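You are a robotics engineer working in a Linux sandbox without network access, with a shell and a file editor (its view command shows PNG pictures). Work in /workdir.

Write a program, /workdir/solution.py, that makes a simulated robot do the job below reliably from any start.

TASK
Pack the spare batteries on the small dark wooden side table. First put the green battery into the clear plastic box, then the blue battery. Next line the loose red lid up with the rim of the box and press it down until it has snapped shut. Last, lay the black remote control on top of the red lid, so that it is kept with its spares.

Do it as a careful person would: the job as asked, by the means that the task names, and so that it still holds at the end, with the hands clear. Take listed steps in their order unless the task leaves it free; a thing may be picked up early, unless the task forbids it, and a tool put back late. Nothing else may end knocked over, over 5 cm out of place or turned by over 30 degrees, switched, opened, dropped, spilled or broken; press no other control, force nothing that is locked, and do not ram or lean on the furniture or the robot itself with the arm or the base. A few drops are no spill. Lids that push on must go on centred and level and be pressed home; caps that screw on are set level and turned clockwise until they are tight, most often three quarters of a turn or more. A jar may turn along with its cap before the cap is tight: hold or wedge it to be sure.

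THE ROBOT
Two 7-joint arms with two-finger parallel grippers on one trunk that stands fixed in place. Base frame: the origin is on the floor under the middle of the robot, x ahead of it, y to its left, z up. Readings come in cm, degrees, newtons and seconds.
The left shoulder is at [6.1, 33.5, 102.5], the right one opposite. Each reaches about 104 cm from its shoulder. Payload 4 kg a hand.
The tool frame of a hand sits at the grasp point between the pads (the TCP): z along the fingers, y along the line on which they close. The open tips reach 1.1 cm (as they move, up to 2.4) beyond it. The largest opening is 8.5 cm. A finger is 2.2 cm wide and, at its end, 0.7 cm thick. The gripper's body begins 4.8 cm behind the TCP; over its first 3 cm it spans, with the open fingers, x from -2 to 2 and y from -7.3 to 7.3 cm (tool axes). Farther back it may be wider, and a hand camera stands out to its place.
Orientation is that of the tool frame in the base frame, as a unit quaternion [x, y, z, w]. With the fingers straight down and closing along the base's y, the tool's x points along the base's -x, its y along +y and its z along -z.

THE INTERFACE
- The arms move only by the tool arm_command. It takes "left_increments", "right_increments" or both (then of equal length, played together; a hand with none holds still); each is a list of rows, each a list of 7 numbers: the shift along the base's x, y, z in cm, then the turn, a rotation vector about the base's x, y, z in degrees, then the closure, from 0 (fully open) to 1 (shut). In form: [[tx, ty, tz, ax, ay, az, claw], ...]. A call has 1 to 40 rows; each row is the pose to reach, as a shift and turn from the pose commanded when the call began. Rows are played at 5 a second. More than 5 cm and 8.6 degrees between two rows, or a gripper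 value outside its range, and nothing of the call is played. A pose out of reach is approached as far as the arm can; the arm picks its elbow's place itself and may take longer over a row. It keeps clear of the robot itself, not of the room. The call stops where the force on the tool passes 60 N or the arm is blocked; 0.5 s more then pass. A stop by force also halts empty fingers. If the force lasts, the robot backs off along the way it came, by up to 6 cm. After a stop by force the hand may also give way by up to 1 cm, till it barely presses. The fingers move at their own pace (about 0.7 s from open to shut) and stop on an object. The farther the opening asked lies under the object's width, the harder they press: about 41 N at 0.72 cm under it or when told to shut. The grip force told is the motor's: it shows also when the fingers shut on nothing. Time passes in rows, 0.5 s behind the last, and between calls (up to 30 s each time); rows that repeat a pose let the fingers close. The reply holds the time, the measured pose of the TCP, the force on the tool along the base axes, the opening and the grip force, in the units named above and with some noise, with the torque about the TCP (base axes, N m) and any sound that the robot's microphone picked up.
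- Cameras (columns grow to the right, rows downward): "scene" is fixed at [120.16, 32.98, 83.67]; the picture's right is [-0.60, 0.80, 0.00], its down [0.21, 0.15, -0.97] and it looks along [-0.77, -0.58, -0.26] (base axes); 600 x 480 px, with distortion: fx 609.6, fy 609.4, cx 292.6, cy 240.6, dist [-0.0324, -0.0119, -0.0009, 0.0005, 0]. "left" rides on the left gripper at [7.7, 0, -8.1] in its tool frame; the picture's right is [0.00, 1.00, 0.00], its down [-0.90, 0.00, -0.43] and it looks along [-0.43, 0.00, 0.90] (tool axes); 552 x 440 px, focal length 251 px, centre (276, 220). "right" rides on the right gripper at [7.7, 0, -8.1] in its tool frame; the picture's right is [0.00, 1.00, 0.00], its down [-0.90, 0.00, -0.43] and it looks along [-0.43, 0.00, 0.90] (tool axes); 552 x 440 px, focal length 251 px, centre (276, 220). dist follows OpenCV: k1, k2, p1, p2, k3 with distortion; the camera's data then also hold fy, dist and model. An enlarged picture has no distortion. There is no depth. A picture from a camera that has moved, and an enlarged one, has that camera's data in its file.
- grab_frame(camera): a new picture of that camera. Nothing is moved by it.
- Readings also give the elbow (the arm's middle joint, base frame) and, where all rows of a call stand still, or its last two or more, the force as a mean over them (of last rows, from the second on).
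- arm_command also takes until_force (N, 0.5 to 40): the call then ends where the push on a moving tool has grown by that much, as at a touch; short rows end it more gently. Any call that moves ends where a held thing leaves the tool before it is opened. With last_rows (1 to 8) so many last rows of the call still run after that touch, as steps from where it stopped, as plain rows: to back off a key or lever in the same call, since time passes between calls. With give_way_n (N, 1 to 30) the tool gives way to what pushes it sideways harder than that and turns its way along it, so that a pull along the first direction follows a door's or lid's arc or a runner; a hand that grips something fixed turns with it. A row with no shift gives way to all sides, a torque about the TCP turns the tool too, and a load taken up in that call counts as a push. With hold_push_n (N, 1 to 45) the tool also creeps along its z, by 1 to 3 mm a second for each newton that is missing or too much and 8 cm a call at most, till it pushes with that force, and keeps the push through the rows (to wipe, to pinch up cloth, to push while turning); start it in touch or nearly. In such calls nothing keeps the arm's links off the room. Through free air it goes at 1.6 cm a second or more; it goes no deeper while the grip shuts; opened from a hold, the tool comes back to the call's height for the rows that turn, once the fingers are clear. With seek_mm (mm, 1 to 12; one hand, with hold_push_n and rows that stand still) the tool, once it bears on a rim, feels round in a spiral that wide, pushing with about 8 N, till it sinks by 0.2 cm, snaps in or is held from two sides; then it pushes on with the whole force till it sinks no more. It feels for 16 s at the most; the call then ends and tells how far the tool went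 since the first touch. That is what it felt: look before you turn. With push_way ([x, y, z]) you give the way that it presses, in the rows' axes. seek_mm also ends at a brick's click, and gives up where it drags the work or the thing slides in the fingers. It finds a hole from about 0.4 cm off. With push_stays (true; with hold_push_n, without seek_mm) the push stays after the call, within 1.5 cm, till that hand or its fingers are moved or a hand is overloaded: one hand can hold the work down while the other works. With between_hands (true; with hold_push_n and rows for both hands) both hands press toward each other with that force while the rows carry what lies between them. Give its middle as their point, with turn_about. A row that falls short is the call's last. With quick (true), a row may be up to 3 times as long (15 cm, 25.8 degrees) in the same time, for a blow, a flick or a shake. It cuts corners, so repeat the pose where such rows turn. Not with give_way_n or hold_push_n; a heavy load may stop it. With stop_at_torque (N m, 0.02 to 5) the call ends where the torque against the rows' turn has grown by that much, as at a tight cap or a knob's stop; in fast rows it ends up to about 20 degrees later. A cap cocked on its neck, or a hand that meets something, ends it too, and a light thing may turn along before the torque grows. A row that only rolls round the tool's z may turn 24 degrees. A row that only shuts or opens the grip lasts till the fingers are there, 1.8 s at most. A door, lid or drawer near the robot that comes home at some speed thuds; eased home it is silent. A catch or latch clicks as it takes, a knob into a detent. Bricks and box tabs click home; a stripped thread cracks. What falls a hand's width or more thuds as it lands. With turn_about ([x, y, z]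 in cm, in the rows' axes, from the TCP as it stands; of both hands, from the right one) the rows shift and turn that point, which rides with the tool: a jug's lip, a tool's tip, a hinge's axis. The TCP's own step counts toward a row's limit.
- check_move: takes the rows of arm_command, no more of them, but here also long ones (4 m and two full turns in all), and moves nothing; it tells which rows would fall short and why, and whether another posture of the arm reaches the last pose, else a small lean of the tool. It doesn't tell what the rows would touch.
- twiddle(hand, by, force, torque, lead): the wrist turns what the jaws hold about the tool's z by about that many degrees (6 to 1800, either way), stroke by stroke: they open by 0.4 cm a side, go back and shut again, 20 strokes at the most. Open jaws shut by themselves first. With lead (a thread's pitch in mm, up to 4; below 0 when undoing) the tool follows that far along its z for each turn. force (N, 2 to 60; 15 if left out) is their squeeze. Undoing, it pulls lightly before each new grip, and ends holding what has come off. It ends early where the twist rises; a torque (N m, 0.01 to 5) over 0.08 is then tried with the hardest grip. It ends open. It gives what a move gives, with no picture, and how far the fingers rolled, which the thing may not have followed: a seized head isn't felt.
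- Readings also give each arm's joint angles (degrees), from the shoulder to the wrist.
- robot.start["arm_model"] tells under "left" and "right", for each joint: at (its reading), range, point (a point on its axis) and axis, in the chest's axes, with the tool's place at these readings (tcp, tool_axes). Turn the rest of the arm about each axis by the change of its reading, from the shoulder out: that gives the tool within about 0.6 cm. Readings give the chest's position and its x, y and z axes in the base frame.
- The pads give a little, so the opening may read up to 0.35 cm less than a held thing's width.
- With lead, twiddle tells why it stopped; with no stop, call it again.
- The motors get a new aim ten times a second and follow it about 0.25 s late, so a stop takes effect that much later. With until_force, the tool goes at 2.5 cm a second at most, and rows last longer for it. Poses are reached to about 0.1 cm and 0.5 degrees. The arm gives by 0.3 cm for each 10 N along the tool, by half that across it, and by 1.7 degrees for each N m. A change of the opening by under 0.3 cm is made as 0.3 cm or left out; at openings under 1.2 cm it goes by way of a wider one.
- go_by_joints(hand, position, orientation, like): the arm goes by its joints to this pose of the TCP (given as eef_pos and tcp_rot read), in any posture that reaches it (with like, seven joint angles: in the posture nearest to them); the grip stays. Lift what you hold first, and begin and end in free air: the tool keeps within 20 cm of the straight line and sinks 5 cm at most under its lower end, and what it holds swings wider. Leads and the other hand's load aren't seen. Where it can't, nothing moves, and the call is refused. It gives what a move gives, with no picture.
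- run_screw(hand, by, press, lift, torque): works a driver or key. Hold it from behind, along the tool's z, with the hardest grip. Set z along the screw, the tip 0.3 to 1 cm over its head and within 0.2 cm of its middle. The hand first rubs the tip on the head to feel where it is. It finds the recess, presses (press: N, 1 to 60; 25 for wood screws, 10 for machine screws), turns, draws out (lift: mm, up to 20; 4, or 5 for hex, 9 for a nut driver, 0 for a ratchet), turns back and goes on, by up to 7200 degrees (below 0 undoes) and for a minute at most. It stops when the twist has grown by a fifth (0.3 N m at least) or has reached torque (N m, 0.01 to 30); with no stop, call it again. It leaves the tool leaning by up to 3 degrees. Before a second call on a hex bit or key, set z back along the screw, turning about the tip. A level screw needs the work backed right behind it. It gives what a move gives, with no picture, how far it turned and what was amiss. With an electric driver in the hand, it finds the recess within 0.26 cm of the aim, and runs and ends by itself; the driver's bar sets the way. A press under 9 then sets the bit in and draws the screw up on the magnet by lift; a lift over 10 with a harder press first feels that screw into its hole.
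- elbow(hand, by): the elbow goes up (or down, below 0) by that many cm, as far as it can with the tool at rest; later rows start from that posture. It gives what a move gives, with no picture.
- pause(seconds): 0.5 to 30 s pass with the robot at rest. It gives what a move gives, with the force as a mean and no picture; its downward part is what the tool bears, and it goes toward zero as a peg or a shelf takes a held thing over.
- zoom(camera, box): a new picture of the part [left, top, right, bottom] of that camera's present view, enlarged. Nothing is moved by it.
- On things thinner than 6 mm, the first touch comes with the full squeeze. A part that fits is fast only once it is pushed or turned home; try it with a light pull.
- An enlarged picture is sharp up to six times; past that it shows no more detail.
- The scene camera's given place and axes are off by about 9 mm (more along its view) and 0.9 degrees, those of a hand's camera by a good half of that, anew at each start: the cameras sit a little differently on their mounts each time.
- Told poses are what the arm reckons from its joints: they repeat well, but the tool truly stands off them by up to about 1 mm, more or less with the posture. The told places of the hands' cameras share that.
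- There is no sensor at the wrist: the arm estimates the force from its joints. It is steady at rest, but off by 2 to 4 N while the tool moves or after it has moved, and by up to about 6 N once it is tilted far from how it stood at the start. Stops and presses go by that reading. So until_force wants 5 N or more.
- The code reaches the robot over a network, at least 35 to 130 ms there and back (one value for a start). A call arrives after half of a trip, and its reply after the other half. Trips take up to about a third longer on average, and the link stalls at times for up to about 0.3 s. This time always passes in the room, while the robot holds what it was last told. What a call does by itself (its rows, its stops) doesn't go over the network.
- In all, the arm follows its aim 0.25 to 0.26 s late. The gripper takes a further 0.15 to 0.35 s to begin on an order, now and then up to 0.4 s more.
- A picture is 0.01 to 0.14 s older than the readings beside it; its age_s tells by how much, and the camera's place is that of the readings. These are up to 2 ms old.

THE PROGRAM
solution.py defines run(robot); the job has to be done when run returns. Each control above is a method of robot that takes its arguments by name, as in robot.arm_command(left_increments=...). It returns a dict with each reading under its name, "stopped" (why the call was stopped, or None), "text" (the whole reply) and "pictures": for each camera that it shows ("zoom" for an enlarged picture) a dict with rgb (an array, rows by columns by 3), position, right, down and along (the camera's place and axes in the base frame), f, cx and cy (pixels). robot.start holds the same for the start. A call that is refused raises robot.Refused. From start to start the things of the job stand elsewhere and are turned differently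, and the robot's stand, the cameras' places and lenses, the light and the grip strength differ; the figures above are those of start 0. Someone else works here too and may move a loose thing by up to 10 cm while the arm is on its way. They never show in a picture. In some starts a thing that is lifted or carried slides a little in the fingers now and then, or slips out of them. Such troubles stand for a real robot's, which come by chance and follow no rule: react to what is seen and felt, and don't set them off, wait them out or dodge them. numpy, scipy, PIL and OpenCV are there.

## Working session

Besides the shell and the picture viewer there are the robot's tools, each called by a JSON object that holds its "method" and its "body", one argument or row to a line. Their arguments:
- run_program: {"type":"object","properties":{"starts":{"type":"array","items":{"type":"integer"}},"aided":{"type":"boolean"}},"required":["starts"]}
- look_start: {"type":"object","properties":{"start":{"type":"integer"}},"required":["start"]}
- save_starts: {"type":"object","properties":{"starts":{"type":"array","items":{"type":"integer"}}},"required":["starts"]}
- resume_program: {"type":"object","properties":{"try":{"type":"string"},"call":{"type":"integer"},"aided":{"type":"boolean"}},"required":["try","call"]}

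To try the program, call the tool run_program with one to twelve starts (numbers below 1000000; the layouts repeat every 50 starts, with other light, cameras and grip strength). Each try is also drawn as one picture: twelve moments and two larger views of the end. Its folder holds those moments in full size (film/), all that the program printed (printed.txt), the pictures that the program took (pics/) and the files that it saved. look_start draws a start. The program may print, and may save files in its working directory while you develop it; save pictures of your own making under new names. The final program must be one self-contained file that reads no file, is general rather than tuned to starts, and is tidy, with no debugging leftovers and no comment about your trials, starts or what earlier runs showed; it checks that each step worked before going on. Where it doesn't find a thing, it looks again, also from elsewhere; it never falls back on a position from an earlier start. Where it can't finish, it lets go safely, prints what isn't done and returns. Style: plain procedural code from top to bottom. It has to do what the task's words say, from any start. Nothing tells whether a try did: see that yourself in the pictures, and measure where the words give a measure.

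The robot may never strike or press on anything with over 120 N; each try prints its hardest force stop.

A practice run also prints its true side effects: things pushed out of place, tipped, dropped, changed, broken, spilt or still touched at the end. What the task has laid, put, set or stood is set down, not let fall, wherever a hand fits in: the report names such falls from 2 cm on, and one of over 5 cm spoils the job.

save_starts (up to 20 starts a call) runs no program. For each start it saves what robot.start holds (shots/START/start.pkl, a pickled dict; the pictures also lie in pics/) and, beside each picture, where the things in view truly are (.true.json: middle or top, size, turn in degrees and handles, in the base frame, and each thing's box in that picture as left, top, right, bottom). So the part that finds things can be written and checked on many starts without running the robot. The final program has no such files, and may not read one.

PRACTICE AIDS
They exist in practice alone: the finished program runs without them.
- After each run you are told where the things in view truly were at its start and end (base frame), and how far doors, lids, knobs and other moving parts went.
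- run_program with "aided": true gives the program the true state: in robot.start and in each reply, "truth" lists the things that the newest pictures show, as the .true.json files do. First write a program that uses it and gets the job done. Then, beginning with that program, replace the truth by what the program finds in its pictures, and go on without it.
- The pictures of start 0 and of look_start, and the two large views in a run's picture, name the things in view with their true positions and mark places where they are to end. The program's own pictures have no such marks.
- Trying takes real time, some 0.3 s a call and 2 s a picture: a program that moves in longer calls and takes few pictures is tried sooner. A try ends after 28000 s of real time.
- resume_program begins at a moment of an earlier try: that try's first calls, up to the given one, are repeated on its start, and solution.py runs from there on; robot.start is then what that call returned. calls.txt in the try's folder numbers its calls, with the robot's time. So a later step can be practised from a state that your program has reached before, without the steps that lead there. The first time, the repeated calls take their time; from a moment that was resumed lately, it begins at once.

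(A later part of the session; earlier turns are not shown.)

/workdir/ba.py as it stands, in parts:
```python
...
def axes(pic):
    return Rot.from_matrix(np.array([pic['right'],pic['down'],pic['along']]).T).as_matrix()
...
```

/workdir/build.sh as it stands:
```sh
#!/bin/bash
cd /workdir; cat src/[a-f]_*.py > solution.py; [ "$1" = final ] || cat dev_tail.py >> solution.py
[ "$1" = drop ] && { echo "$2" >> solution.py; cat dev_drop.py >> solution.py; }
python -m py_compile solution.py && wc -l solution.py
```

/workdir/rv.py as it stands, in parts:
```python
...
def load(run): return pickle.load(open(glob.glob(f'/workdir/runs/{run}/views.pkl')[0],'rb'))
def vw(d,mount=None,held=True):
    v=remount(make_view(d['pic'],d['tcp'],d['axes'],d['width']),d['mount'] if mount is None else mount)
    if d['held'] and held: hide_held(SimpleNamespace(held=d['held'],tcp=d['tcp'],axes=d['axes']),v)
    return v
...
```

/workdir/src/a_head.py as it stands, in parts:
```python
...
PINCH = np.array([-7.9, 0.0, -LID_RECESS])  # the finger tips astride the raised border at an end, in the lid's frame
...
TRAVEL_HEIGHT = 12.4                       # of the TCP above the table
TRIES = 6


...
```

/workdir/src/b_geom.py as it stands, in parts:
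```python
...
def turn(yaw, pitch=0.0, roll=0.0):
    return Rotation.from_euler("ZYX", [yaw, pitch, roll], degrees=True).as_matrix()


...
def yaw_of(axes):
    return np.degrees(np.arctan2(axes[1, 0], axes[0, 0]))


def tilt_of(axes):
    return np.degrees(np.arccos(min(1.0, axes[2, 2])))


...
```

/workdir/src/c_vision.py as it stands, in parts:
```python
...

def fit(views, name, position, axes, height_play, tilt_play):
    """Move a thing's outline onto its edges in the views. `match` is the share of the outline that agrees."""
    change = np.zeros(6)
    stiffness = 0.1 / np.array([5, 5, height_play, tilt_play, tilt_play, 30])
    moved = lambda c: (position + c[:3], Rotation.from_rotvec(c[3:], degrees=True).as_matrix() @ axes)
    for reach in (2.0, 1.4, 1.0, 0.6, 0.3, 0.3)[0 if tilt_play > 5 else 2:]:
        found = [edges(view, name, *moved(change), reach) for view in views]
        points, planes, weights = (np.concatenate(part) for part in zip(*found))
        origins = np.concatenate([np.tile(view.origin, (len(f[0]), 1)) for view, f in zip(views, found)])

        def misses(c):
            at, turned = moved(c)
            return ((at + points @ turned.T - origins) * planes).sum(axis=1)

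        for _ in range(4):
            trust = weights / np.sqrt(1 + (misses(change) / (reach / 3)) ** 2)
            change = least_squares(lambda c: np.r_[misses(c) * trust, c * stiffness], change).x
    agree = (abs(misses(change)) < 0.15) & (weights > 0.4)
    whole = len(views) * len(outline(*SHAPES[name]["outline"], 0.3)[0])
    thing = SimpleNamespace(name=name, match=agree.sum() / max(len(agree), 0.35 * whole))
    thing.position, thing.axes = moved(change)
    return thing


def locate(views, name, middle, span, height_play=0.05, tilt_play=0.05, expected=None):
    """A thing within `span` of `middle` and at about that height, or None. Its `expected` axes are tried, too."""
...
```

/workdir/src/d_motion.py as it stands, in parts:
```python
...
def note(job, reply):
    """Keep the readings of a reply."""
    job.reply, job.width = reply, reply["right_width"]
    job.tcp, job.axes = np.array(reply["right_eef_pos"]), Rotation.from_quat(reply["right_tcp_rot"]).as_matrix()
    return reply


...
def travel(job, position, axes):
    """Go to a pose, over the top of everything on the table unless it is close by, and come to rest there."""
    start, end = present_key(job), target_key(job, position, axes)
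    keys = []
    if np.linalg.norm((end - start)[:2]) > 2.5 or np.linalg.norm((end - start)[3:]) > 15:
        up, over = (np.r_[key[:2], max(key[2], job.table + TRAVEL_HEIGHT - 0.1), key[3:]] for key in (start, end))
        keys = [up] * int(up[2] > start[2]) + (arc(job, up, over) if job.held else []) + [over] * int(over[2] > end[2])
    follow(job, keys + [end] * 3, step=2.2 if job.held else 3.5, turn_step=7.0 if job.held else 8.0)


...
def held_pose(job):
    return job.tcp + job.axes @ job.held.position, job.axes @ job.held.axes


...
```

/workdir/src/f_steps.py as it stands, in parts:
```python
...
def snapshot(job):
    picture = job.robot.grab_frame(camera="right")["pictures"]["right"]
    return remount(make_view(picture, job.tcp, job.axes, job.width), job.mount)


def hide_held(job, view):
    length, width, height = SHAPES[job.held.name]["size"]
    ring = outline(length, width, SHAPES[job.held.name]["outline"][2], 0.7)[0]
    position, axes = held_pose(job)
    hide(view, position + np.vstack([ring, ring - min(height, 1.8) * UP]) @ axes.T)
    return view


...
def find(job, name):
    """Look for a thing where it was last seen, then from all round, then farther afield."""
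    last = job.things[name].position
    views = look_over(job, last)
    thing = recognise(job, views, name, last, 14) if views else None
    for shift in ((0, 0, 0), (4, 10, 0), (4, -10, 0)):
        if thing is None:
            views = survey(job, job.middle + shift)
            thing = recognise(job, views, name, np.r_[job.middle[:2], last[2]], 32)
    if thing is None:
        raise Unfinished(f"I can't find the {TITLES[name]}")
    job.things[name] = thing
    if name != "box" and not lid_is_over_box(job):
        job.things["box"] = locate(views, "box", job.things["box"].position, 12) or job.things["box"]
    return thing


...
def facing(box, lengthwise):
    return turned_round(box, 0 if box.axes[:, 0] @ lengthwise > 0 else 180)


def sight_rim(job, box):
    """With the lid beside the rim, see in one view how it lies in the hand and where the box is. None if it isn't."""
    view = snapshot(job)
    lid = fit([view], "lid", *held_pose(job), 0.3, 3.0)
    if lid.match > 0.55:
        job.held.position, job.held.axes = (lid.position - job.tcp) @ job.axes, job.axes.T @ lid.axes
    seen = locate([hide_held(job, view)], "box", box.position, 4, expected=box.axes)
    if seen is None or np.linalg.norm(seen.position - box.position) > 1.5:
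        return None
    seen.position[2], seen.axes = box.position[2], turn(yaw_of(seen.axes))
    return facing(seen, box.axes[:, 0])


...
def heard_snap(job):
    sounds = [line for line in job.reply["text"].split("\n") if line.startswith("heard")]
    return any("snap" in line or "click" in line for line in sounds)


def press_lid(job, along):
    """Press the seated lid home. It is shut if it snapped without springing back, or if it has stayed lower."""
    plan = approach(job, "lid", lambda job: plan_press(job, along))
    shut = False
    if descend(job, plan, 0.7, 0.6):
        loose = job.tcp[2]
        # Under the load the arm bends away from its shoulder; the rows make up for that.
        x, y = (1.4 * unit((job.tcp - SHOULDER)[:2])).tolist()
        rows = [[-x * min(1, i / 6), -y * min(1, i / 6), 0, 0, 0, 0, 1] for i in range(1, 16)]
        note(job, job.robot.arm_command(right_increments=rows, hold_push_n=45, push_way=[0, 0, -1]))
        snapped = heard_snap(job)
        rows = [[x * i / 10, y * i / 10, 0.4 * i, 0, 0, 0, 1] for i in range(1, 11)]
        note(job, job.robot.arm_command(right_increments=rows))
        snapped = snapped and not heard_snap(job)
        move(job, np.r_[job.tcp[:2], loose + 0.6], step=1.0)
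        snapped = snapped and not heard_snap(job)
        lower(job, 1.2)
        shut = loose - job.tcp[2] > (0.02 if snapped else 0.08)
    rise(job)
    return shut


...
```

```bash
cd /workdir && cat > q.py <<'E'
from rv import *
for f in sorted(glob.glob('runs/02[2-8]_*/views.pkl')):
    V=pickle.load(open(f,'rb'))
    for d in V:
        if d['held'] and d['held'].name=='lid':
            job=SimpleNamespace(held=d['held'],tcp=d['tcp'],axes=d['axes'])
            p,a=held_pose(job); T=d['truth']['lid']
            v=vw(d,held=False); l=fit([v],'lid',p,a,.3,3.)
            e=(T[0]-p)@a; 
            print(f[5:-10],d['t'],'w',d['width'],'true-exp',e,'%.1f'%((T[1]-yaw_of(a)+90)%180-90),'tilt',T[2],'%.1f'%tilt_of(a),'| fit m %.2f'%l.match,(l.position-p)@a,Rotation.from_matrix(a.T@l.axes).as_euler('ZYX',degrees=True).round(1))
E
python q.py | cut -c1-170
```

```text
024_start18 127.2 w 1.2 true-exp [-0.12  0.32 -0.01] 0.7 tilt 7 7.2 | fit m 1.00 [-0.05 -0.08 -0.1 ] [-0.4  0.3  0.8]
024_start24 111.6 w 1.2 true-exp [-0.09  0.31 -0.32] 0.8 tilt 8 7.1 | fit m 1.00 [-0.07  0.13 -0.25] [ 0.7  2.8 -1.8]
024_start3 118.6 w 1.21 true-exp [ 0.   -0.29 -0.08] -0.1 tilt 7 6.8 | fit m 1.00 [ 0.01 -0.05 -0.19] [-0.3  0.1 -1.7]
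024_start4 109.8 w 1.27 true-exp [-0.09  0.3  -0.23] 2.1 tilt 8 7.4 | fit m 1.00 [ 0.03  0.45 -0.09] [ 2.2  1.  -1.2]
024_start9 111.7 w 1.2 true-exp [ 0.06  0.19 -0.01] 0.2 tilt 7 6.8 | fit m 1.00 [-0.11  0.   -0.18] [-0.6  0.7  2.7]
025_start10 110.5 w 1.2 true-exp [-0.04 -0.11 -0.3 ] -0.5 tilt 4 7.2 | fit m 1.00 [-0.06 -0.14 -0.29] [-0.6  0.8  2.9]
025_start11 109.1 w 1.23 true-exp [-0.03 -0.19 -0.04] -0.5 tilt 8 7.4 | fit m 1.00 [ 0.06 -0.29  0.02] [-0.9  0.2  0.6]
025_start12 129.8 w 1.2 true-exp [-0.1   0.26 -0.6 ] 0.8 tilt 8 7.1 | fit m 1.00 [-0.1  0.1 -0.3] [ 0.4  4.  -2.3]
025_start13 114.4 w 1.2 true-exp [-0.02  0.24 -0.07] -0.1 tilt 7 6.9 | fit m 0.98 [ 0.    0.17 -0.05] [-0.1  0.5 -0.6]
025_start13 116.7 w 1.2 true-exp [-0.03 -0.33 -0.06] 0.3 tilt 20 20.7 | fit m 0.98 [ 0.01 -0.02  0.04] [-0.   0.1  0.3]
025_start13 119.1 w 1.2 true-exp [ 0.04 -0.36 -0.07] 0.5 tilt 20 20.7 | fit m 1.00 [ 0.04 -0.02  0.03] [-0.1  0.2  0.1]
025_start13 121.9 w 1.2 true-exp [-0.03 -0.01 -0.08] -0.1 tilt 8 6.9 | fit m 0.98 [0.03 0.01 0.01] [-0.1  0.  -0.2]
025_start14 119.1 w 1.22 true-exp [-0.04 -0.19 -0.66] 0.9 tilt 8 7.3 | fit m 0.80 [ 0.01 -0.16 -0.03] [ 0.5  1.5 -0.4]
025_start15 143.2 w 1.19 true-exp [-0.03 -0.25 -0.05] -0.4 tilt 8 7.5 | fit m 1.00 [ 0.03 -0.05 -0.03] [-0.3  0.3 -0.4]
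025_start16 129.1 w 1.24 true-exp [ 0.05  0.35 -0.11] 1.7 tilt 6 7.0 | fit m 1.00 [0.04 0.53 0.08] [ 1.8 -0.3 -0.3]
025_start16 131.6 w 1.24 true-exp [-0.13 -0.41 -0.22] -0.0 tilt 24 24.4 | fit m 1.00 [-0.04 -0.01  0.  ] [0.1 0.2 0.1]
025_start16 134.1 w 1.24 true-exp [-0.07 -0.35 -0.17] -0.3 tilt 23 23.9 | fit m 1.00 [-0.06  0.02 -0.02] [0.1 0.2 0. ]
025_start16 137.0 w 1.24 true-exp [-0.05 -0.15 -0.16] -0.7 tilt 6 7.4 | fit m 1.00 [-0.08  0.05  0.01] [-0.1 -0.3 -0.7]
025_start16 139.6 w 1.24 true-exp [ 0.02 -0.44 -0.28] -0.2 tilt 23 24.8 | fit m 1.00 [ 0.   -0.07 -0.03] [0.1 0.5 0.3]
025_start16 142.5 w 1.24 true-exp [-0.03 -0.49 -0.28] -0.9 tilt 23 24.8 | fit m 1.00 [-0.03 -0.08 -0.01] [0.1 0.6 0.5]
025_start16 145.9 w 1.19 true-exp [-0.14 -0.2  -0.74] -2.0 tilt 7 7.2 | fit m 0.76 [-0.08 -0.26  0.06] [-2.2 -0.2  0.5]
025_start16 148.0 w 1.19 true-exp [ 0.03 -0.25 -0.89] -1.3 tilt 23 24.3 | fit m 1.00 [ 0.01  0.06 -0.36] [ 1.3  4.7 -1.5]
025_start19 109.3 w 1.2 true-exp [-0.07  0.13 -0.04] -0.1 tilt 8 7.3 | fit m 1.00 [-0.   -0.02 -0.02] [0.3 0.1 1.1]
025_start20 107.6 w 1.21 true-exp [-0.02  0.31 -0.1 ] 0.2 tilt 12 6.7 | fit m 1.00 [ 0.13  0.26 -0.17] [1.7 0.1 2.5]
025_start21 114.8 w 1.23 true-exp [-0.01  0.08 -0.04] 1.2 tilt 6 6.9 | fit m 1.00 [0.02 0.3  0.08] [ 1.3 -0.1 -0.2]
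025_start8 114.1 w 1.19 true-exp [ 0.01 -0.15 -0.32] -0.5 tilt 10 7.3 | fit m 1.00 [-0.01 -0.23 -0.2 ] [-0.1  1.7  3.5]
026_start16 129.9 w 1.19 true-exp [-0.05 -0.22 -0.16] 0.2 tilt 7 7.3 | fit m 1.00 [-0.07 -0.08 -0.02] [ 0.1 -0.4 -0.9]
026_start17 174.1 w 1.2 true-exp [-0.02 -0.2   0.34] 0.0 tilt 8 7.1 | fit m 0.95 [0.02 0.06 0.26] [ 0.2 -2.4  1.5]
026_start22 135.7 w 1.18 true-exp [ 0.07  0.01 -0.03] 0.6 tilt 8 7.0 | fit m 1.00 [ 0.05  0.18 -0.03] [ 0.2  0.1 -0.7]
026_start23 152.5 w 1.21 true-exp [-0.05 -0.11 -0.13] -0.2 tilt 7 7.1 | fit m 1.00 [ 0.    0.06 -0.  ] [-0.3  0.2 -0.7]
026_start26 210.4 w 1.21 true-exp [ 0.04 -0.43  0.19] -0.0 tilt 8 7.0 | fit m 0.78 [ 0.04 -0.65 -0.07] [-1.1  0.2  0. ]
026_start29 123.0 w 1.2 true-exp [-0.02  0.21 -0.12] -0.4 tilt 4 7.0 | fit m 0.91 [-0.03  0.1   0.09] [ 0.3 -0.5  1.1]
026_start29 143.8 w 1.2 true-exp [-0.09  0.18 -0.11] -0.3 tilt 7 7.4 | fit m 0.93 [-0.04  0.09 -0.02] [ 0.2  0.1 -0.5]
027_start17 138.4 w 1.2 true-exp [ 0.01 -0.1  -0.09] -0.2 tilt 6 7.2 | fit m 0.98 [-0.02 -0.13 -0.05] [-0.3  0.5  1.2]
027_start26 140.5 w 1.15 true-exp [0.04 0.55 0.62] 1.7 tilt 12 6.9 | fit m 0.79 [0.09 0.39 0.07] [-1.1  0.7  0.2]
027_start28 174.5 w 1.24 true-exp [-0.1  -0.35 -0.17] -1.5 tilt 1 6.7 | fit m 1.00 [ 0.07 -0.26  0.25] [-0.1  0.3 -2.4]
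027_start50 113.1 w 1.32 true-exp [ 0.   -0.45 -0.18] -2.2 tilt 7 7.4 | fit m 1.00 [-0.   -0.29 -0.01] [-2.5  0.9  0.2]
027_start50 135.2 w 1.24 true-exp [-0.03 -0.23 -0.27] -0.4 tilt 5 7.0 | fit m 1.00 [-0.01 -0.12 -0.03] [-0.5  1.9  0.9]
027_start51 109.1 w 1.21 true-exp [-0.03  0.38 -0.02] 0.4 tilt 7 6.8 | fit m 1.00 [-0.02  0.33  0.06] [ 0.8  0.2 -0.4]
027_start51 132.0 w 1.21 true-exp [-0.    0.49  0.07] 0.9 tilt 7 6.7 | fit m 1.00 [-0.04  0.44  0.04] [ 1.3 -1.3  1.3]
027_start52 162.9 w 1.2 true-exp [-0.05 -0.1  -0.52] -0.7 tilt 5 6.7 | fit m 0.75 [-0.1  -0.06  0.04] [0.8 0.7 0.3]
027_start56 138.7 w 1.25 true-exp [-0.01  0.14  0.03] 0.6 tilt 7 7.1 | fit m 0.95 [-0.04  0.2   0.06] [ 0.7 -0.4 -0.3]
027_start56 159.5 w 1.2 true-exp [-0.04  0.08  0.01] -0.3 tilt 7 6.7 | fit m 0.96 [-0.03 -0.04  0.01] [ 0.   0.2 -0.4]
028_start53 121.6 w 1.18 true-exp [-0.14  0.03 -0.05] 0.3 tilt 7 6.8 | fit m 1.00 [0.01 0.08 0.02] [ 0.1 -0.4 -0.5]
028_start54 112.8 w 1.2 true-exp [-0.02  0.14 -0.15] 0.3 tilt 7 7.1 | fit m 0.99 [ 0.02  0.25 -0.  ] [ 0.4  0.4 -0.5]
028_start55 122.3 w 1.19 true-exp [-0.11  0.02 -0.76] 1.1 tilt 8 6.7 | fit m 0.59 [-0.08  0.47  0.11] [3.5 0.6 0.4]
028_start55 164.2 w 1.19 true-exp [-0.04 -0.18 -0.48] -0.3 tilt 8 7.0 | fit m 1.00 [-0.05 -0.03 -0.21] [-0.4  2.7  2.2]
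028_start55 207.6 w 1.19 true-exp [-0.04 -0.23  0.05] 0.6 tilt 7 6.9 | fit m 0.88 [-0.07 -0.2   0.05] [-0.3 -0.2  0.2]
028_start55 250.5 w 1.19 true-exp [-0.02 -0.2  -0.34] -0.3 tilt 8 7.3 | fit m 1.00 [-0.07 -0.12 -0.15] [-0.5  2.   1.9]
028_start55 293.8 w 1.19 true-exp [ 0.01 -0.07 -0.58] 0.5 tilt 7 7.3 | fit m 0.66 [-0.05  0.11  0.06] [1.  0.8 0.3]
028_start55 338.7 w 1.19 true-exp [ 0.05 -0.2  -0.04] -0.6 tilt 7 6.9 | fit m 0.89 [-0.02 -0.16  0.02] [-0.3  0.1  0.2]
028_start57 105.4 w 1.21 true-exp [-0.04  0.12 -0.  ] 0.2 tilt 7 7.1 | fit m 1.00 [-0.04 -0.09  0.03] [-0.5 -0.   0.4]
028_start58 108.9 w 1.3 true-exp [ 0.03 -0.27  0.06] -2.7 tilt 7 7.2 | fit m 0.93 [ 0.1  -0.5   0.12] [-2.5  0.4  0.4]
028_start58 144.8 w 1.22 true-exp [-0.04 -0.06  0.03] -1.5 tilt 7 7.1 | fit m 0.95 [ 0.08 -0.36  0.09] [-1.3  0.4  0.5]
028_start58 181.6 w 1.19 true-exp [ 0.    0.03 -0.12] 1.5 tilt 7 7.0 | fit m 1.00 [ 0.    0.3  -0.02] [ 1.5  0.7 -0.4]
028_start58 217.2 w 1.3 true-exp [-0.03 -0.23 -0.08] -1.5 tilt 7 7.2 | fit m 0.95 [ 0.02 -0.5  -0.  ] [-1.9 -0.   0.9]
028_start59 139.8 w 1.32 true-exp [ 0.08 -0.6   0.18] -2.3 tilt 10 7.5 | fit m 1.00 [-0.1  -0.61  0.06] [-3.5 -1.9 -0.5]
028_start60 113.1 w 1.23 true-exp [-0.01 -0.58 -0.08] -1.2 tilt 7 7.0 | fit m 1.00 [ 0.03 -0.32  0.02] [-1.3  0.3 -0.1]
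028_start61 118.3 w 1.37 true-exp [-0.02 -0.59 -0.04] -3.9 tilt 7 6.9 | fit m 1.00 [ 0.01 -0.62 -0.03] [-3.6 -0.6  0.3]
028_start61 146.1 w 1.2 true-exp [-0.02  0.05 -0.01] -0.4 tilt 10 7.3 | fit m 0.98 [0.01 0.05 0.11] [-0.1 -0.8  1. ]
028_start62 116.6 w 1.22 true-exp [-0.02  0.05 -0.35] 0.6 tilt 8 7.1 | fit m 1.00 [-0.06  0.21 -0.22] [ 0.4  2.4 -2.2]
028_start63 120.5 w 1.21 true-exp [-0.06  0.12 -0.01] -0.0 tilt 7 7.2 | fit m 1.00 [ 0.06  0.07 -0.01] [-0.3  0.  -0.2]
028_start64 119.5 w 1.19 true-exp [-0.14  0.36 -0.36] 0.9 tilt 7 6.9 | fit m 1.00 [-0.1   0.03 -0.22] [-0.1  1.7  2.2]
028_start65 117.1 w 1.2 true-exp [0.01 0.1  0.03] -0.1 tilt 7 6.9 | fit m 0.98 [-0.02  0.12  0.02] [-0.3  0.  -0.4]
```

```bash
cd /workdir && cat > q.py <<'E'
from rv import *
def fit_held(view,job):
    p,a=held_pose(job); fits=[]
    for droop in (0,3.5,7):
        ax=a@turn(0,droop); fits.append(fit([view],'lid',p+(a-ax)@PINCH,ax,.3,3.))
    return fits
for f in sorted(glob.glob('runs/02[4-8]_*/views.pkl')):
    V=pickle.load(open(f,'rb'))
    for d in V:
        if d['held'] and d['held'].name=='lid':
            job=SimpleNamespace(held=d['held'],tcp=d['tcp'],axes=d['axes'])
            p,a=held_pose(job); T=d['truth']['lid']
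            if tilt_of(a)>12: continue
            v=vw(d,held=False); F=fit_held(v,job); l=max(F,key=lambda x:x.match)
            job.held.position, job.held.axes = (l.position - job.tcp) @ job.axes, job.axes.T @ l.axes
            b=d['things']['box']; s=fit([hide_held(job,v)],'box',b.position,b.axes,.05,.05); B=d['truth']['box']
            print(f[5:-10],d['t'],'dz %.2f'%((T[0]-p)@a)[2],'m',np.array([x.match for x in F]),'z',np.array([(x.position-T[0])[2] for x in F]),'droop',np.array([Rotation.from_matrix(a.T@x.axes).as_euler('ZYX',degrees=True)[1] for x in F]).round(1),'| box m %.2f'%s.match,(s.position-B[0])[:2],'%.1f'%((B[1]-yaw_of(s.axes)+90)%180-90),'was',(b.position-B[0])[:2].round(1))
E
python q.py | cut -c1-190; grep -h "locate box" runs/02[0-8]*/log.txt | sed 's/.* m \([0-9.]*\) ERR \[\(.*\)\] \(.*\) (tilt.*/\1 \2 \3/' | awk '{e=sqrt($2*$2+$3*$3); if(e>1) print "bad",$1; else print "good",int($1*10)/10}' | sort | uniq -c
```

```text
024_start18 127.2 dz -0.01 m [1.   1.   0.83] z [-0.15 -0.3  -0.72] droop [0.3 0.3 3.8] | box m 1.00 [-0.08 -0.25] 1.1 was [ 0.  -0.4]
024_start24 111.6 dz -0.32 m [1.   1.   0.95] z [ 0.05 -0.11 -0.34] droop [2.8 2.5 2.7] | box m 0.85 [ 0.03 -0.08] -0.4 was [ 0.2 -0.1]
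024_start3 118.6 dz -0.08 m [1.   1.   0.64] z [-0.13 -0.31 -1.03] droop [0.1 0.1 8. ] | box m 0.98 [-0.01  0.03] 0.1 was [-0.  -0.2]
024_start4 109.8 dz -0.23 m [1.   0.99 0.99] z [ 0.12 -0.07 -0.25] droop [1.  0.9 1.2] | box m 1.00 [-0.02  0.03] -0.2 was [ 0.1 -0. ]
024_start9 111.7 dz -0.01 m [1.  1.  0.8] z [-0.19 -0.4  -0.93] droop [0.7 0.6 6.4] | box m 0.98 [-0.08 -0.05] 0.3 was [-0.1  0. ]
025_start10 110.5 dz -0.30 m [1. 1. 1.] z [ 0.01 -0.19 -0.37] droop [0.8 0.8 1. ] | box m 0.85 [-0.04 -0.16] 0.8 was [ 0.  -0.1]
025_start11 109.1 dz -0.04 m [1.   1.   0.62] z [ 0.04 -0.14 -0.85] droop [0.2 0.1 6.3] | box m 1.00 [ 0.06 -0.08] -0.3 was [ 0.1 -0.1]
025_start12 129.8 dz -0.60 m [1. 1. 1.] z [ 0.27  0.07 -0.12] droop [4.  3.7 3.5] | box m 0.85 [ 0.04 -0.06] -0.2 was [ 0.1 -0. ]
025_start13 114.4 dz -0.07 m [0.98 1.   0.75] z [ 0.01 -0.18 -0.91] droop [0.5 0.7 7.3] | box m 0.95 [-0.06  0.03] -0.0 was [ 0.1 -0.2]
025_start13 121.9 dz -0.08 m [0.98 1.   0.76] z [ 0.09 -0.09 -0.88] droop [0.  0.2 7.5] | box m 0.95 [-0.07  0.08] -0.2 was [-0.1 -0. ]
025_start14 119.1 dz -0.66 m [0.8 1.  1. ] z [ 0.64  0.15 -0.05] droop [1.5 3.7 3.2] | box m 1.00 [-0.05 -0.07] 0.1 was [ 0. -0.]
025_start15 143.2 dz -0.05 m [1.   1.   0.75] z [ 0.   -0.2  -0.92] droop [0.3 0.4 6.8] | box m 0.98 [-0.09 -0.02] 0.0 was [-0.1 -0.1]
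025_start16 129.1 dz -0.11 m [1.   0.95 0.63] z [ 0.17 -0.02 -0.75] droop [-0.3  0.5  5.9] | box m 0.98 [0.   0.16] -0.6 was [0.  0.1]
025_start16 137.0 dz -0.16 m [1.   1.   0.64] z [ 0.14 -0.06 -0.77] droop [-0.3 -0.5  6.3] | box m 1.00 [-0.05  0.14] -0.6 was [-0.1 -0. ]
025_start16 145.9 dz -0.74 m [0.76 1.   1.  ] z [0.8  0.31 0.14] droop [-0.2  4.6  4.3] | box m 1.00 [-0.04  0.13] -0.6 was [-0.1 -0.1]
025_start19 109.3 dz -0.04 m [1.   1.   0.77] z [-0.   -0.2  -0.81] droop [ 0.1 -0.   5.9] | box m 1.00 [ 0.05 -0.  ] -0.0 was [0. 0.]
025_start20 107.6 dz -0.10 m [1. 1. 1.] z [-0.08 -0.25 -0.4 ] droop [0.1 0.2 0.2] | box m 1.00 [ 0.14 -0.16] -0.6 was [0.1 0. ]
025_start21 114.8 dz -0.04 m [1.   1.   0.61] z [ 0.09 -0.09 -0.89] droop [-0.1 -0.1  6.9] | box m 0.98 [0.01 0.08] 0.3 was [-0.  0.]
025_start8 114.1 dz -0.32 m [1.   1.   0.95] z [ 0.11 -0.07 -0.37] droop [1.7 1.4 1.9] | box m 1.00 [0.13 0.04] -1.2 was [0.1 0.2]
026_start16 129.9 dz -0.16 m [1.   1.   0.77] z [ 0.11 -0.09 -0.76] droop [-0.4 -0.6  5.9] | box m 1.00 [0.08 0.09] -0.5 was [1.  0.1]
026_start17 174.1 dz 0.34 m [0.95 0.8  0.78] z [-0.12 -0.83 -1.29] droop [-2.4  3.5  6.5] | box m 1.00 [0.03 0.05] 0.9 was [-0.   0.1]
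026_start22 135.7 dz -0.03 m [1.   1.   0.61] z [-0.02 -0.2  -0.93] droop [0.1 0.2 6.8] | box m 1.00 [-0.04 -0.06] -0.1 was [ 0.  -0.1]
026_start23 152.5 dz -0.13 m [1.   1.   0.77] z [ 0.1  -0.09 -0.8 ] droop [0.2 0.1 6.5] | box m 1.00 [-0.04  0.05] 0.2 was [-0.1  0.1]
026_start26 210.4 dz 0.19 m [0.78 0.63 0.64] z [-0.23 -0.74 -1.21] droop [0.2 4.  7. ] | box m 0.97 [0.06 0.13] 0.5 was [-0.1  0.2]
026_start29 123.0 dz -0.12 m [0.91 0.79 0.76] z [ 0.23 -0.36 -0.84] droop [-0.5  3.   6.4] | box m 1.00 [ 0.15 -0.04] -1.0 was [0.3 0.1]
026_start29 143.8 dz -0.11 m [0.93 0.95 0.77] z [ 0.1  -0.07 -0.82] droop [0.1 0.7 6.8] | box m 0.98 [ 0.12 -0.04] -0.8 was [ 0.1 -0.1]
027_start17 138.4 dz -0.09 m [0.98 1.   0.78] z [ 0.04 -0.15 -0.78] droop [0.5 0.6 6.5] | box m 0.97 [ 0.   -0.03] -0.1 was [-0. -0.]
027_start26 140.5 dz 0.62 m [0.79 0.77 0.63] z [-0.53 -1.   -1.46] droop [0.7 4.2 7.6] | box m 0.95 [0.09 0.17] 0.8 was [0. 0.]
027_start28 174.5 dz -0.17 m [1.   0.62 0.63] z [ 0.42 -0.3  -0.77] droop [0.3 3.6 6.7] | box m 0.98 [ 0.14 -0.08] -1.2 was [-0.   0.3]
027_start50 113.1 dz -0.18 m [1.  1.  0.8] z [ 0.15 -0.03 -0.8 ] droop [0.9 0.8 7. ] | box m 1.00 [-0.   -0.07] -0.2 was [0.1 0. ]
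027_start50 135.2 dz -0.27 m [1.   1.   0.81] z [ 0.22  0.04 -0.67] droop [1.9 1.6 6.3] | box m 1.00 [-0.03 -0.07] 0.0 was [-0.  -0.1]
027_start51 109.1 dz -0.02 m [1.   0.9  0.91] z [ 0.08 -1.08 -1.3 ] droop [0.2 4.1 5.6] | box m 0.94 [-0.14  0.01] -1.5 was [ 0.1 -0. ]
027_start51 132.0 dz 0.07 m [1.   1.   0.92] z [-0.04 -0.18 -0.31] droop [-1.3 -1.7  0.2] | box m 1.00 [ 0.02 -0.18] -1.1 was [-0.1 -0. ]
027_start52 162.9 dz -0.52 m [0.75 1.   1.  ] z [ 0.55 -0.01 -0.22] droop [0.7 3.3 3.1] | box m 0.87 [-0.08 -0.02] -0.4 was [-0.1  0. ]
027_start56 138.7 dz 0.03 m [0.95 0.98 0.61] z [ 0.02 -0.15 -0.98] droop [-0.4  0.5  7.3] | box m 0.98 [-0.02 -0.1 ] -0.2 was [0.  0.1]
027_start56 159.5 dz 0.01 m [0.96 1.   0.85] z [-0.01 -0.2  -0.72] droop [0.2 0.6 4.9] | box m 0.95 [ 0.04 -0.07] -0.3 was [ 0.1 -0. ]
028_start53 121.6 dz -0.05 m [1.  1.  0.8] z [ 0.06 -0.14 -0.91] droop [-0.4 -0.5  6.6] | box m 1.00 [ 0.15 -0.01] -0.4 was [ 0.2 -0. ]
028_start54 112.8 dz -0.15 m [0.99 0.99 0.99] z [ 0.13 -0.05 -0.21] droop [0.4 0.5 1. ] | box m 0.98 [0.02 0.02] -0.6 was [0.1 0.1]
028_start55 122.3 dz -0.76 m [0.59 0.62 1.  ] z [ 0.8  0.2 -0.2] droop [0.6 4.2 3.5] | box m 0.21 [-4.81  0.87] -50.5 was [-3.3  0. ]
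028_start55 164.2 dz -0.48 m [1.   1.   0.85] z [ 0.25  0.04 -0.19] droop [2.7 2.7 5.6] | box m 0.69 [ 0.07 -0.32] 4.4 was [ 0. -0.]
028_start55 207.6 dz 0.05 m [0.88 0.69 0.6 ] z [-0.   -0.47 -1.09] droop [-0.2  3.3  8.7] | box m 0.77 [ 0.07 -0.33] 4.4 was [ 0. -0.]
028_start55 250.5 dz -0.34 m [1.   1.   0.59] z [ 0.18 -0.03 -0.61] droop [2.  2.1 8.3] | box m 0.73 [ 0.09 -0.31] 4.4 was [ 0.1 -0.2]
028_start55 293.8 dz -0.58 m [0.66 1.   0.93] z [ 0.61  0.07 -0.17] droop [0.8 2.1 3. ] | box m 0.68 [ 0.08 -0.33] 5.1 was [ 0. -0.]
028_start55 338.7 dz -0.04 m [0.89 0.66 0.59] z [ 0.05 -0.37 -1.  ] droop [0.1 3.9 8.4] | box m 0.69 [ 0.07 -0.29] 4.5 was [ 0. -0.]
028_start57 105.4 dz -0.00 m [1.   1.   0.78] z [ 0.01 -0.2  -0.93] droop [-0.  -0.1  6.5] | box m 0.98 [-0.11  0.05] 0.4 was [-0.  0.]
028_start58 108.9 dz 0.06 m [0.93 0.96 0.61] z [ 0.03 -0.12 -0.93] droop [0.4 0.7 7. ] | box m 0.39 [-0.14 11.13] -21.8 was [-0.4 11.6]
028_start58 144.8 dz 0.03 m [0.95 0.98 0.61] z [ 0.03 -0.13 -0.93] droop [0.4 0.7 7.1] | box m 0.25 [-0.25 11.25] -22.0 was [-0.4 11.6]
028_start58 181.6 dz -0.12 m [1.   1.   0.59] z [ 0.06 -0.12 -0.84] droop [0.7 0.7 6.5] | box m 0.18 [-0.53 10.57] -26.1 was [-0.4 11.6]
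028_start58 217.2 dz -0.08 m [0.95 0.98 0.76] z [ 0.04 -0.13 -0.48] droop [-0.   0.2  4.6] | box m 0.98 [-0.16 -0.01] -0.5 was [-0.1 -0. ]
028_start59 139.8 dz 0.18 m [1.   0.65 0.65] z [-0.11 -0.74 -1.21] droop [-1.9  4.1  7.5] | box m 0.97 [-0.15 -0.09] 0.8 was [-0.2 -0. ]
028_start60 113.1 dz -0.08 m [1.   0.88 0.82] z [ 0.07 -0.12 -1.35] droop [0.3 1.8 6.8] | box m 0.97 [-0.01  0.09] 0.5 was [-0.  0.]
028_start61 118.3 dz -0.04 m [1.   0.64 0.65] z [ 0.01 -0.51 -1.  ] droop [-0.6  4.1  7.9] | box m 0.91 [-0.04  0.01] -0.1 was [ 0. -0.]
028_start61 146.1 dz -0.01 m [0.98 1.   0.74] z [ 0.13 -0.04 -0.93] droop [-0.8 -0.5  6.5] | box m 0.91 [-0.11 -0.11] -0.4 was [ 0.4 -0.1]
028_start62 116.6 dz -0.35 m [1.   1.   0.91] z [ 0.11 -0.05 -0.33] droop [2.4 2.  2.8] | box m 0.98 [-0.06 -0.07] 0.1 was [-0.  -0.1]
028_start63 120.5 dz -0.01 m [1.   1.   0.75] z [-0.01 -0.19 -0.96] droop [0.  0.2 7. ] | box m 0.93 [0.02 0.07] 0.3 was [-0. -0.]
028_start64 119.5 dz -0.36 m [1. 1. 1.] z [ 0.1  -0.1  -0.28] droop [1.7 1.8 2.1] | box m 0.98 [-0.08 -0.05] 0.0 was [-0.1 -0.2]
028_start65 117.1 dz 0.03 m [0.98 1.   0.75] z [-0.01 -0.18 -0.96] droop [0.  0.4 7.1] | box m 1.00 [ 0.11 -0.04] 0.5 was [-0.  -0.1]
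      2 bad 0.55
      1 bad 0.56
      1 bad 0.73
      1 bad 0.75
      1 bad 0.77
      1 bad 0.81
      4 good 0.6
      7 good 0.7
     35 good 0.8
    162 good 0.9
    241 good 1
```

```bash
cd /workdir && for s in 53 55 54 57; do awk '/> press_lid/{f=1} /> lay_remote/{f=0} f' runs/028_start$s/log.txt | tail -8 | cut -c1-260; echo; done
```

```text
 138.5   . 1 [ 79.12 -20. 59.06] [177. 9.9 0.4] F [1 0 2] w 0.0 j [ -2 34 6 50 -17]
 140.2   . 5 [ 79.08 -20.08 56.82] [176.9 10.1 -0.3] F [ 0 -1 2] w 0.0 j [ -3 33 6 49 -17]
 142.7   . 9 [ 79.14 -20.08 56.09] [176.9 10.1 -0.3] F [0 0 2] w 0.0 j [ -3 32 6 49 -17] TOUCH
 146.7   . 15 [ 79.15 -20.09 55.98] [176.8 11.2 -0.7] F [-1 -1 4] w 0.0 j [ -2 35 6 46 -17] heard: snap stops so far: 1 stopped in row 15 (right hand): the arm was blocked; the commanded pose is now the measured one
 149.3   . 10 [ 80.65 -19.79 59.83] [176.8 11.3 -0.7] F [1 0 0] w 0.0 j [ -3 31 6 51 -16] stops so far: 1
 150.7   . 4 [ 80.63 -19.79 56.65] [176.8 11.3 -0.7] F [ 2 -1 1] w 0.0 j [ -2 27 6 51 -16] stops so far: 1
 153.1   . 9 [ 80.63 -19.88 55.99] [176.8 11.3 -0.7] F [1 0 2] w 0.0 j [ -2 26 6 51 -16] stops so far: 1 TOUCH
 154.3   . 3 [ 80.57 -19.84 59.47] [176.8 11.3 -0.7] F [2 0 1] w 0.0 j [ -2 31 6 51 -16] stops so far: 1

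 360.6   . 1 [ 85.1 -22.79 59.1 ] [-166.2 20.3 0.1] F [-2 0 1] w 0.0 j [-7 33 6 39 6]
 362.2   . 5 [ 85.06 -22.67 56.7 ] [-166.6 19.9 -0.2] F [-1 2 2] w 0.0 j [-7 29 6 40 6]
 364.7   . 9 [ 85.09 -22.61 56.11] [-166.6 20. -0.1] F [-1 2 3] w 0.0 j [-7 28 6 40 6] TOUCH
 368.8   . 15 [ 85.25 -22.65 56. ] [-166.6 21.7 -0.1] F [-4 1 5] w 0.0 j [-7 31 6 36 6] heard: snap stops so far: 1 stopped in row 15 (right hand): the arm was blocked; the commanded pose is now the measured one
 371.6   . 10 [ 86.63 -22.41 59.84] [-166.5 21.8 0. ] F [-1 1 0] w 0.0 j [-7 28 5 41 6] stops so far: 1
 373.1   . 4 [ 86.65 -22.44 56.67] [-166.5 21.8 0. ] F [0 2 1] w 0.0 j [-7 23 5 41 7] stops so far: 1
 375.4   . 9 [ 86.69 -22.47 56.02] [-166.5 21.7 0. ] F [-1 1 2] w 0.0 j [-7 22 5 42 7] stops so far: 1 TOUCH
 377.4   . 3 [ 86.63 -22.46 59.41] [-166.5 21.8 0. ] F [-1 1 0] w 0.0 j [-7 28 5 41 7] stops so far: 1

 133.0   . 1 [ 71.01 -15.57 58.99] [169.3 -0.1 0.2] F [-2 1 2] w 0.0 j [ 3 43 -3 55 -24]
 134.6   . 5 [ 71.07 -15.6 56.77] [169.8 -0.1 0.2] F [-1 0 1] w 0.0 j [ 3 41 -3 54 -24]
 137.4   . 9 [ 71.16 -15.58 55.91] [169.8 0. 0.1] F [-2 0 1] w 0.0 j [ 3 40 -3 54 -24] TOUCH
 141.0   . 15 [ 71.14 -15.6 55.72] [169.9 0.8 -1. ] F [-9 -2 46] w 0.0 j [ 2 42 -4 51 -23] heard: snap
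 143.6   . 10 [ 71.04 -15.67 56.21] [169.9 -0.1 -0.2] F [-2 0 0] w 0.0 j [ 2 41 -3 54 -23]
 144.3   . 1 [ 71.13 -15.61 56.6 ] [169.9 -0.1 -0.3] F [-2 -1 -1] w 0.0 j [ 2 41 -3 54 -23]
 146.7   . 9 [ 71.11 -15.64 55.78] [169.9 -0. -0.3] F [-2 -1 2] w 0.0 j [ 2 40 -3 54 -23] TOUCH
 148.0   . 3 [ 71.09 -15.63 59.44] [169.9 -0. -0.3] F [ 0 -2 2] w 0.0 j [ 2 44 -3 55 -23]

 122.5   . 1 [ 69.45 -19.5 58.97] [-179.7 -0.2 -0.1] F [ 0 -1 1] w 0.0 j [ 0 52 -1 49 -11]
 124.1   . 5 [ 69.55 -19.33 56.64] [-179.7 -0.2 -0.1] F [0 1 1] w 0.0 j [ 0 50 -1 48 -11]
 126.6   . 9 [ 69.57 -19.35 55.88] [-179.7 -0.2 -0.1] F [1 0 0] w 0.0 j [ 0 49 -1 48 -11] TOUCH
 130.2   . 15 [ 69.61 -19.34 55.69] [-179.7 1. -0.3] F [-5 -2 45] w 0.0 j [ 0 51 -1 46 -11] heard: snap
 132.8   . 10 [ 69.54 -19.32 56.28] [-179.7 -0.1 -0.1] F [ 0 0 -1] w 0.0 j [ 0 50 -1 48 -11]
 133.6   . 1 [ 69.5 -19.32 56.44] [-179.7 -0.2 -0.1] F [ 0 -1 0] w 0.0 j [ 0 50 -1 48 -11]
 135.9   . 9 [ 69.49 -19.33 55.78] [-179.7 -0.2 -0.1] F [ 1 -1 1] w 0.0 j [ 0 50 -1 48 -11] TOUCH
 137.1   . 3 [ 69.5 -19.33 59.34] [-179.7 -0.2 -0.1] F [ 1 0 -1] w 0.0 j [ 0 52 -1 49 -11]
```

```bash
cd /workdir && python - <<'E'
import re
def sub(f,a,b):
    s=open(f).read(); assert s.count(a)==1,(f,a,s.count(a)); open(f,'w').write(s.replace(a,b))
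sub('src/c_vision.py','''def fit(views, name, position, axes, height_play, tilt_play):
    """Move a thing's outline onto its edges in the views. `match` is the share of the outline that agrees."""
    change = np.zeros(6)
    stiffness = 0.1 / np.array([5, 5, height_play, tilt_play, tilt_play, 30])
    moved = lambda c: (position + c[:3], Rotation.from_rotvec(c[3:], degrees=True).as_matrix() @ axes)
''','''def fit(views, name, position, axes, height_play, tilt_play, pivot=(0, 0, 0)):
    """Move a thing's outline onto its edges in the views. `match` is the share of the outline that agrees."""
    def moved(c):
        turned = Rotation.from_rotvec(c[3:], degrees=True).as_matrix() @ axes
        return position + c[:3] + (axes - turned) @ pivot, turned

    change = np.zeros(6)
    stiffness = 0.1 / np.array([5, 5, height_play, tilt_play, tilt_play, 30])
''')
E
cat > q.py <<'E'
from rv import *
def fit_held(view,job,hp):
    p,a=held_pose(job); fits=[]
    for droop in (0,3.5,7):
        ax=a@turn(0,droop); fits.append(fit([view],'lid',p+(a-ax)@PINCH,ax,hp,3.,PINCH))
    return fits
E={.05:[],.15:[],.3:[]}
for f in sorted(glob.glob('runs/02[4-8]_*/views.pkl')):
    V=pickle.load(open(f,'rb'))
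    for d in V:
        if d['held'] and d['held'].name=='lid':
            job=SimpleNamespace(held=d['held'],tcp=d['tcp'],axes=d['axes'])
            p,a=held_pose(job); T=d['truth']['lid']
            if tilt_of(a)>12: continue
            v=vw(d,held=False)
            for hp in E:
                F=fit_held(v,job,hp); l=max(F,key=lambda x:x.match); E[hp].append(np.r_[(l.position-T[0])@a,l.match])
                if hp==.15 and (abs(E[hp][-1][2])>.2 or l.match<.9): print(f[5:-10],d['t'],'dz %.2f'%((T[0]-p)@a)[2],'m',np.array([x.match for x in F]),'z',np.array([(x.position-T[0])[2] for x in F]),'droop',np.array([Rotation.from_matrix(a.T@x.axes).as_euler('ZYX',degrees=True)[1] for x in F]).round(1))
for hp in E: print(hp,np.mean(E[hp],0),np.std(E[hp],0),np.abs(E[hp]).max(0))
E
python q.py | cut -c1-190
```

```text
025_start16 145.9 dz -0.74 m [0.76 1.   1.  ] z [0.82 0.19 0.19] droop [-0.4  4.3  4.3]
026_start26 210.4 dz 0.19 m [0.77 0.63 0.65] z [-0.24 -0.94 -1.21] droop [0.1 5.2 7.4]
026_start29 123.0 dz -0.12 m [0.91 0.79 0.76] z [ 0.24 -0.33 -0.81] droop [-0.6  3.3  6.7]
027_start26 140.5 dz 0.62 m [0.79 0.77 0.63] z [-0.57 -1.03 -1.46] droop [0.3 3.7 7. ]
027_start28 174.5 dz -0.17 m [1.   0.62 0.63] z [ 0.3  -0.32 -0.81] droop [-0.1  3.7  7.1]
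028_start55 207.6 dz 0.05 m [0.88 0.68 0.61] z [-0.   -0.44 -1.32] droop [-0.4  2.9  9.5]
028_start55 293.8 dz -0.58 m [0.66 1.   0.94] z [0.53 0.2  0.15] droop [0.1 2.4 2.9]
028_start55 338.7 dz -0.04 m [0.89 0.66 0.61] z [ 0.04 -0.36 -1.21] droop [-0.1  3.1  9.3]
0.05 [0.02 0.   0.04 0.98] [0.07 0.16 0.13 0.05] [0.2  0.39 0.6  1.  ]
0.15 [0.02 0.   0.04 0.98] [0.07 0.16 0.13 0.05] [0.2  0.39 0.6  1.  ]
0.3 [ 0.02 -0.    0.04  0.98] [0.07 0.16 0.13 0.05] [0.2  0.4  0.58 1.  ]
```

```bash
cd /workdir && cat > ed.py <<'E'
def sub(f,a,b):
    f='/workdir/src/'+f; s=open(f).read(); assert s.count(a)==1,(f,a,s.count(a)); open(f,'w').write(s.replace(a,b))
E
python - <<'E'
from ed import sub
sub('f_steps.py','''    view = snapshot(job)
    lid = fit([view], "lid", *held_pose(job), 0.3, 3.0)
    if lid.match > 0.55:
        job.held.position, job.held.axes = (lid.position - job.tcp) @ job.axes, job.axes.T @ lid.axes
    seen = locate([hide_held(job, view)], "box", box.position, 4, expected=box.axes)
    if seen is None or np.linalg.norm(seen.position - box.position) > 1.5:
        return None
    seen.position[2], seen.axes = box.position[2], turn(yaw_of(seen.axes))
    return facing(seen, box.axes[:, 0])
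''','''    view, (position, axes) = snapshot(job), held_pose(job)
    sagged = (axes @ turn(0, sag) for sag in (0, 3.5, 7, -3.5))
    fits = [fit([view], "lid", position + (axes - guess) @ PINCH, guess, 0.15, 3.0, PINCH) for guess in sagged]
    lid = max(fits, key=lambda one: one.match)
    if lid.match > 0.55:
        job.held.position, job.held.axes = (lid.position - job.tcp) @ job.axes, job.axes.T @ lid.axes
    seen = fit([hide_held(job, view)], "box", box.position, box.axes, 0.05, 0.05)
    if seen.match < 0.55:
        return None
    seen.position[2], seen.axes = box.position[2], turn(yaw_of(seen.axes))
    return seen if seen.match > SURE else box
''')
sub('f_steps.py','''        job.things["box"] = locate(views, "box", job.things["box"].position, 12) or job.things["box"]
''','''        box = locate(views, "box", job.things["box"].position, 12)
        if box and box.match > SURE:
            job.things["box"] = box
''')
sub('a_head.py','''TRIES = 6
''','''LID_SAG = 2.0                              # the far end of a carried lid may hang this much lower
SURE = 0.8                                 # an outline that matches this well leaves no doubt
TRIES = 6
''')
sub('d_motion.py','''        up, over = (np.r_[key[:2], max(key[2], job.table + TRAVEL_HEIGHT - 0.1), key[3:]] for key in (start, end))
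''','''        height = job.table + TRAVEL_HEIGHT + (LID_SAG if job.held and job.held.name == "lid" else -0.1)
        up, over = (np.r_[key[:2], max(key[2], height), key[3:]] for key in (start, end))
''')
sub('f_steps.py','''        note(job, job.robot.arm_command(right_increments=rows, hold_push_n=45, push_way=[0, 0, -1]))
        snapped = heard_snap(job)
        rows = [[x * i / 10, y * i / 10, 0.4 * i, 0, 0, 0, 1] for i in range(1, 11)]
        note(job, job.robot.arm_command(right_increments=rows))
        snapped = snapped and not heard_snap(job)
''','''        stopped = note(job, job.robot.arm_command(right_increments=rows, hold_push_n=45, push_way=[0, 0, -1]))["stopped"]
        snapped = heard_snap(job)
        if not stopped:
            rows = [[x * i / 10, y * i / 10, 0.4 * i, 0, 0, 0, 1] for i in range(1, 11)]
            note(job, job.robot.arm_command(right_increments=rows))
            snapped = snapped and not heard_snap(job)
''')
E
./build.sh
```

```text
1167 solution.py
```

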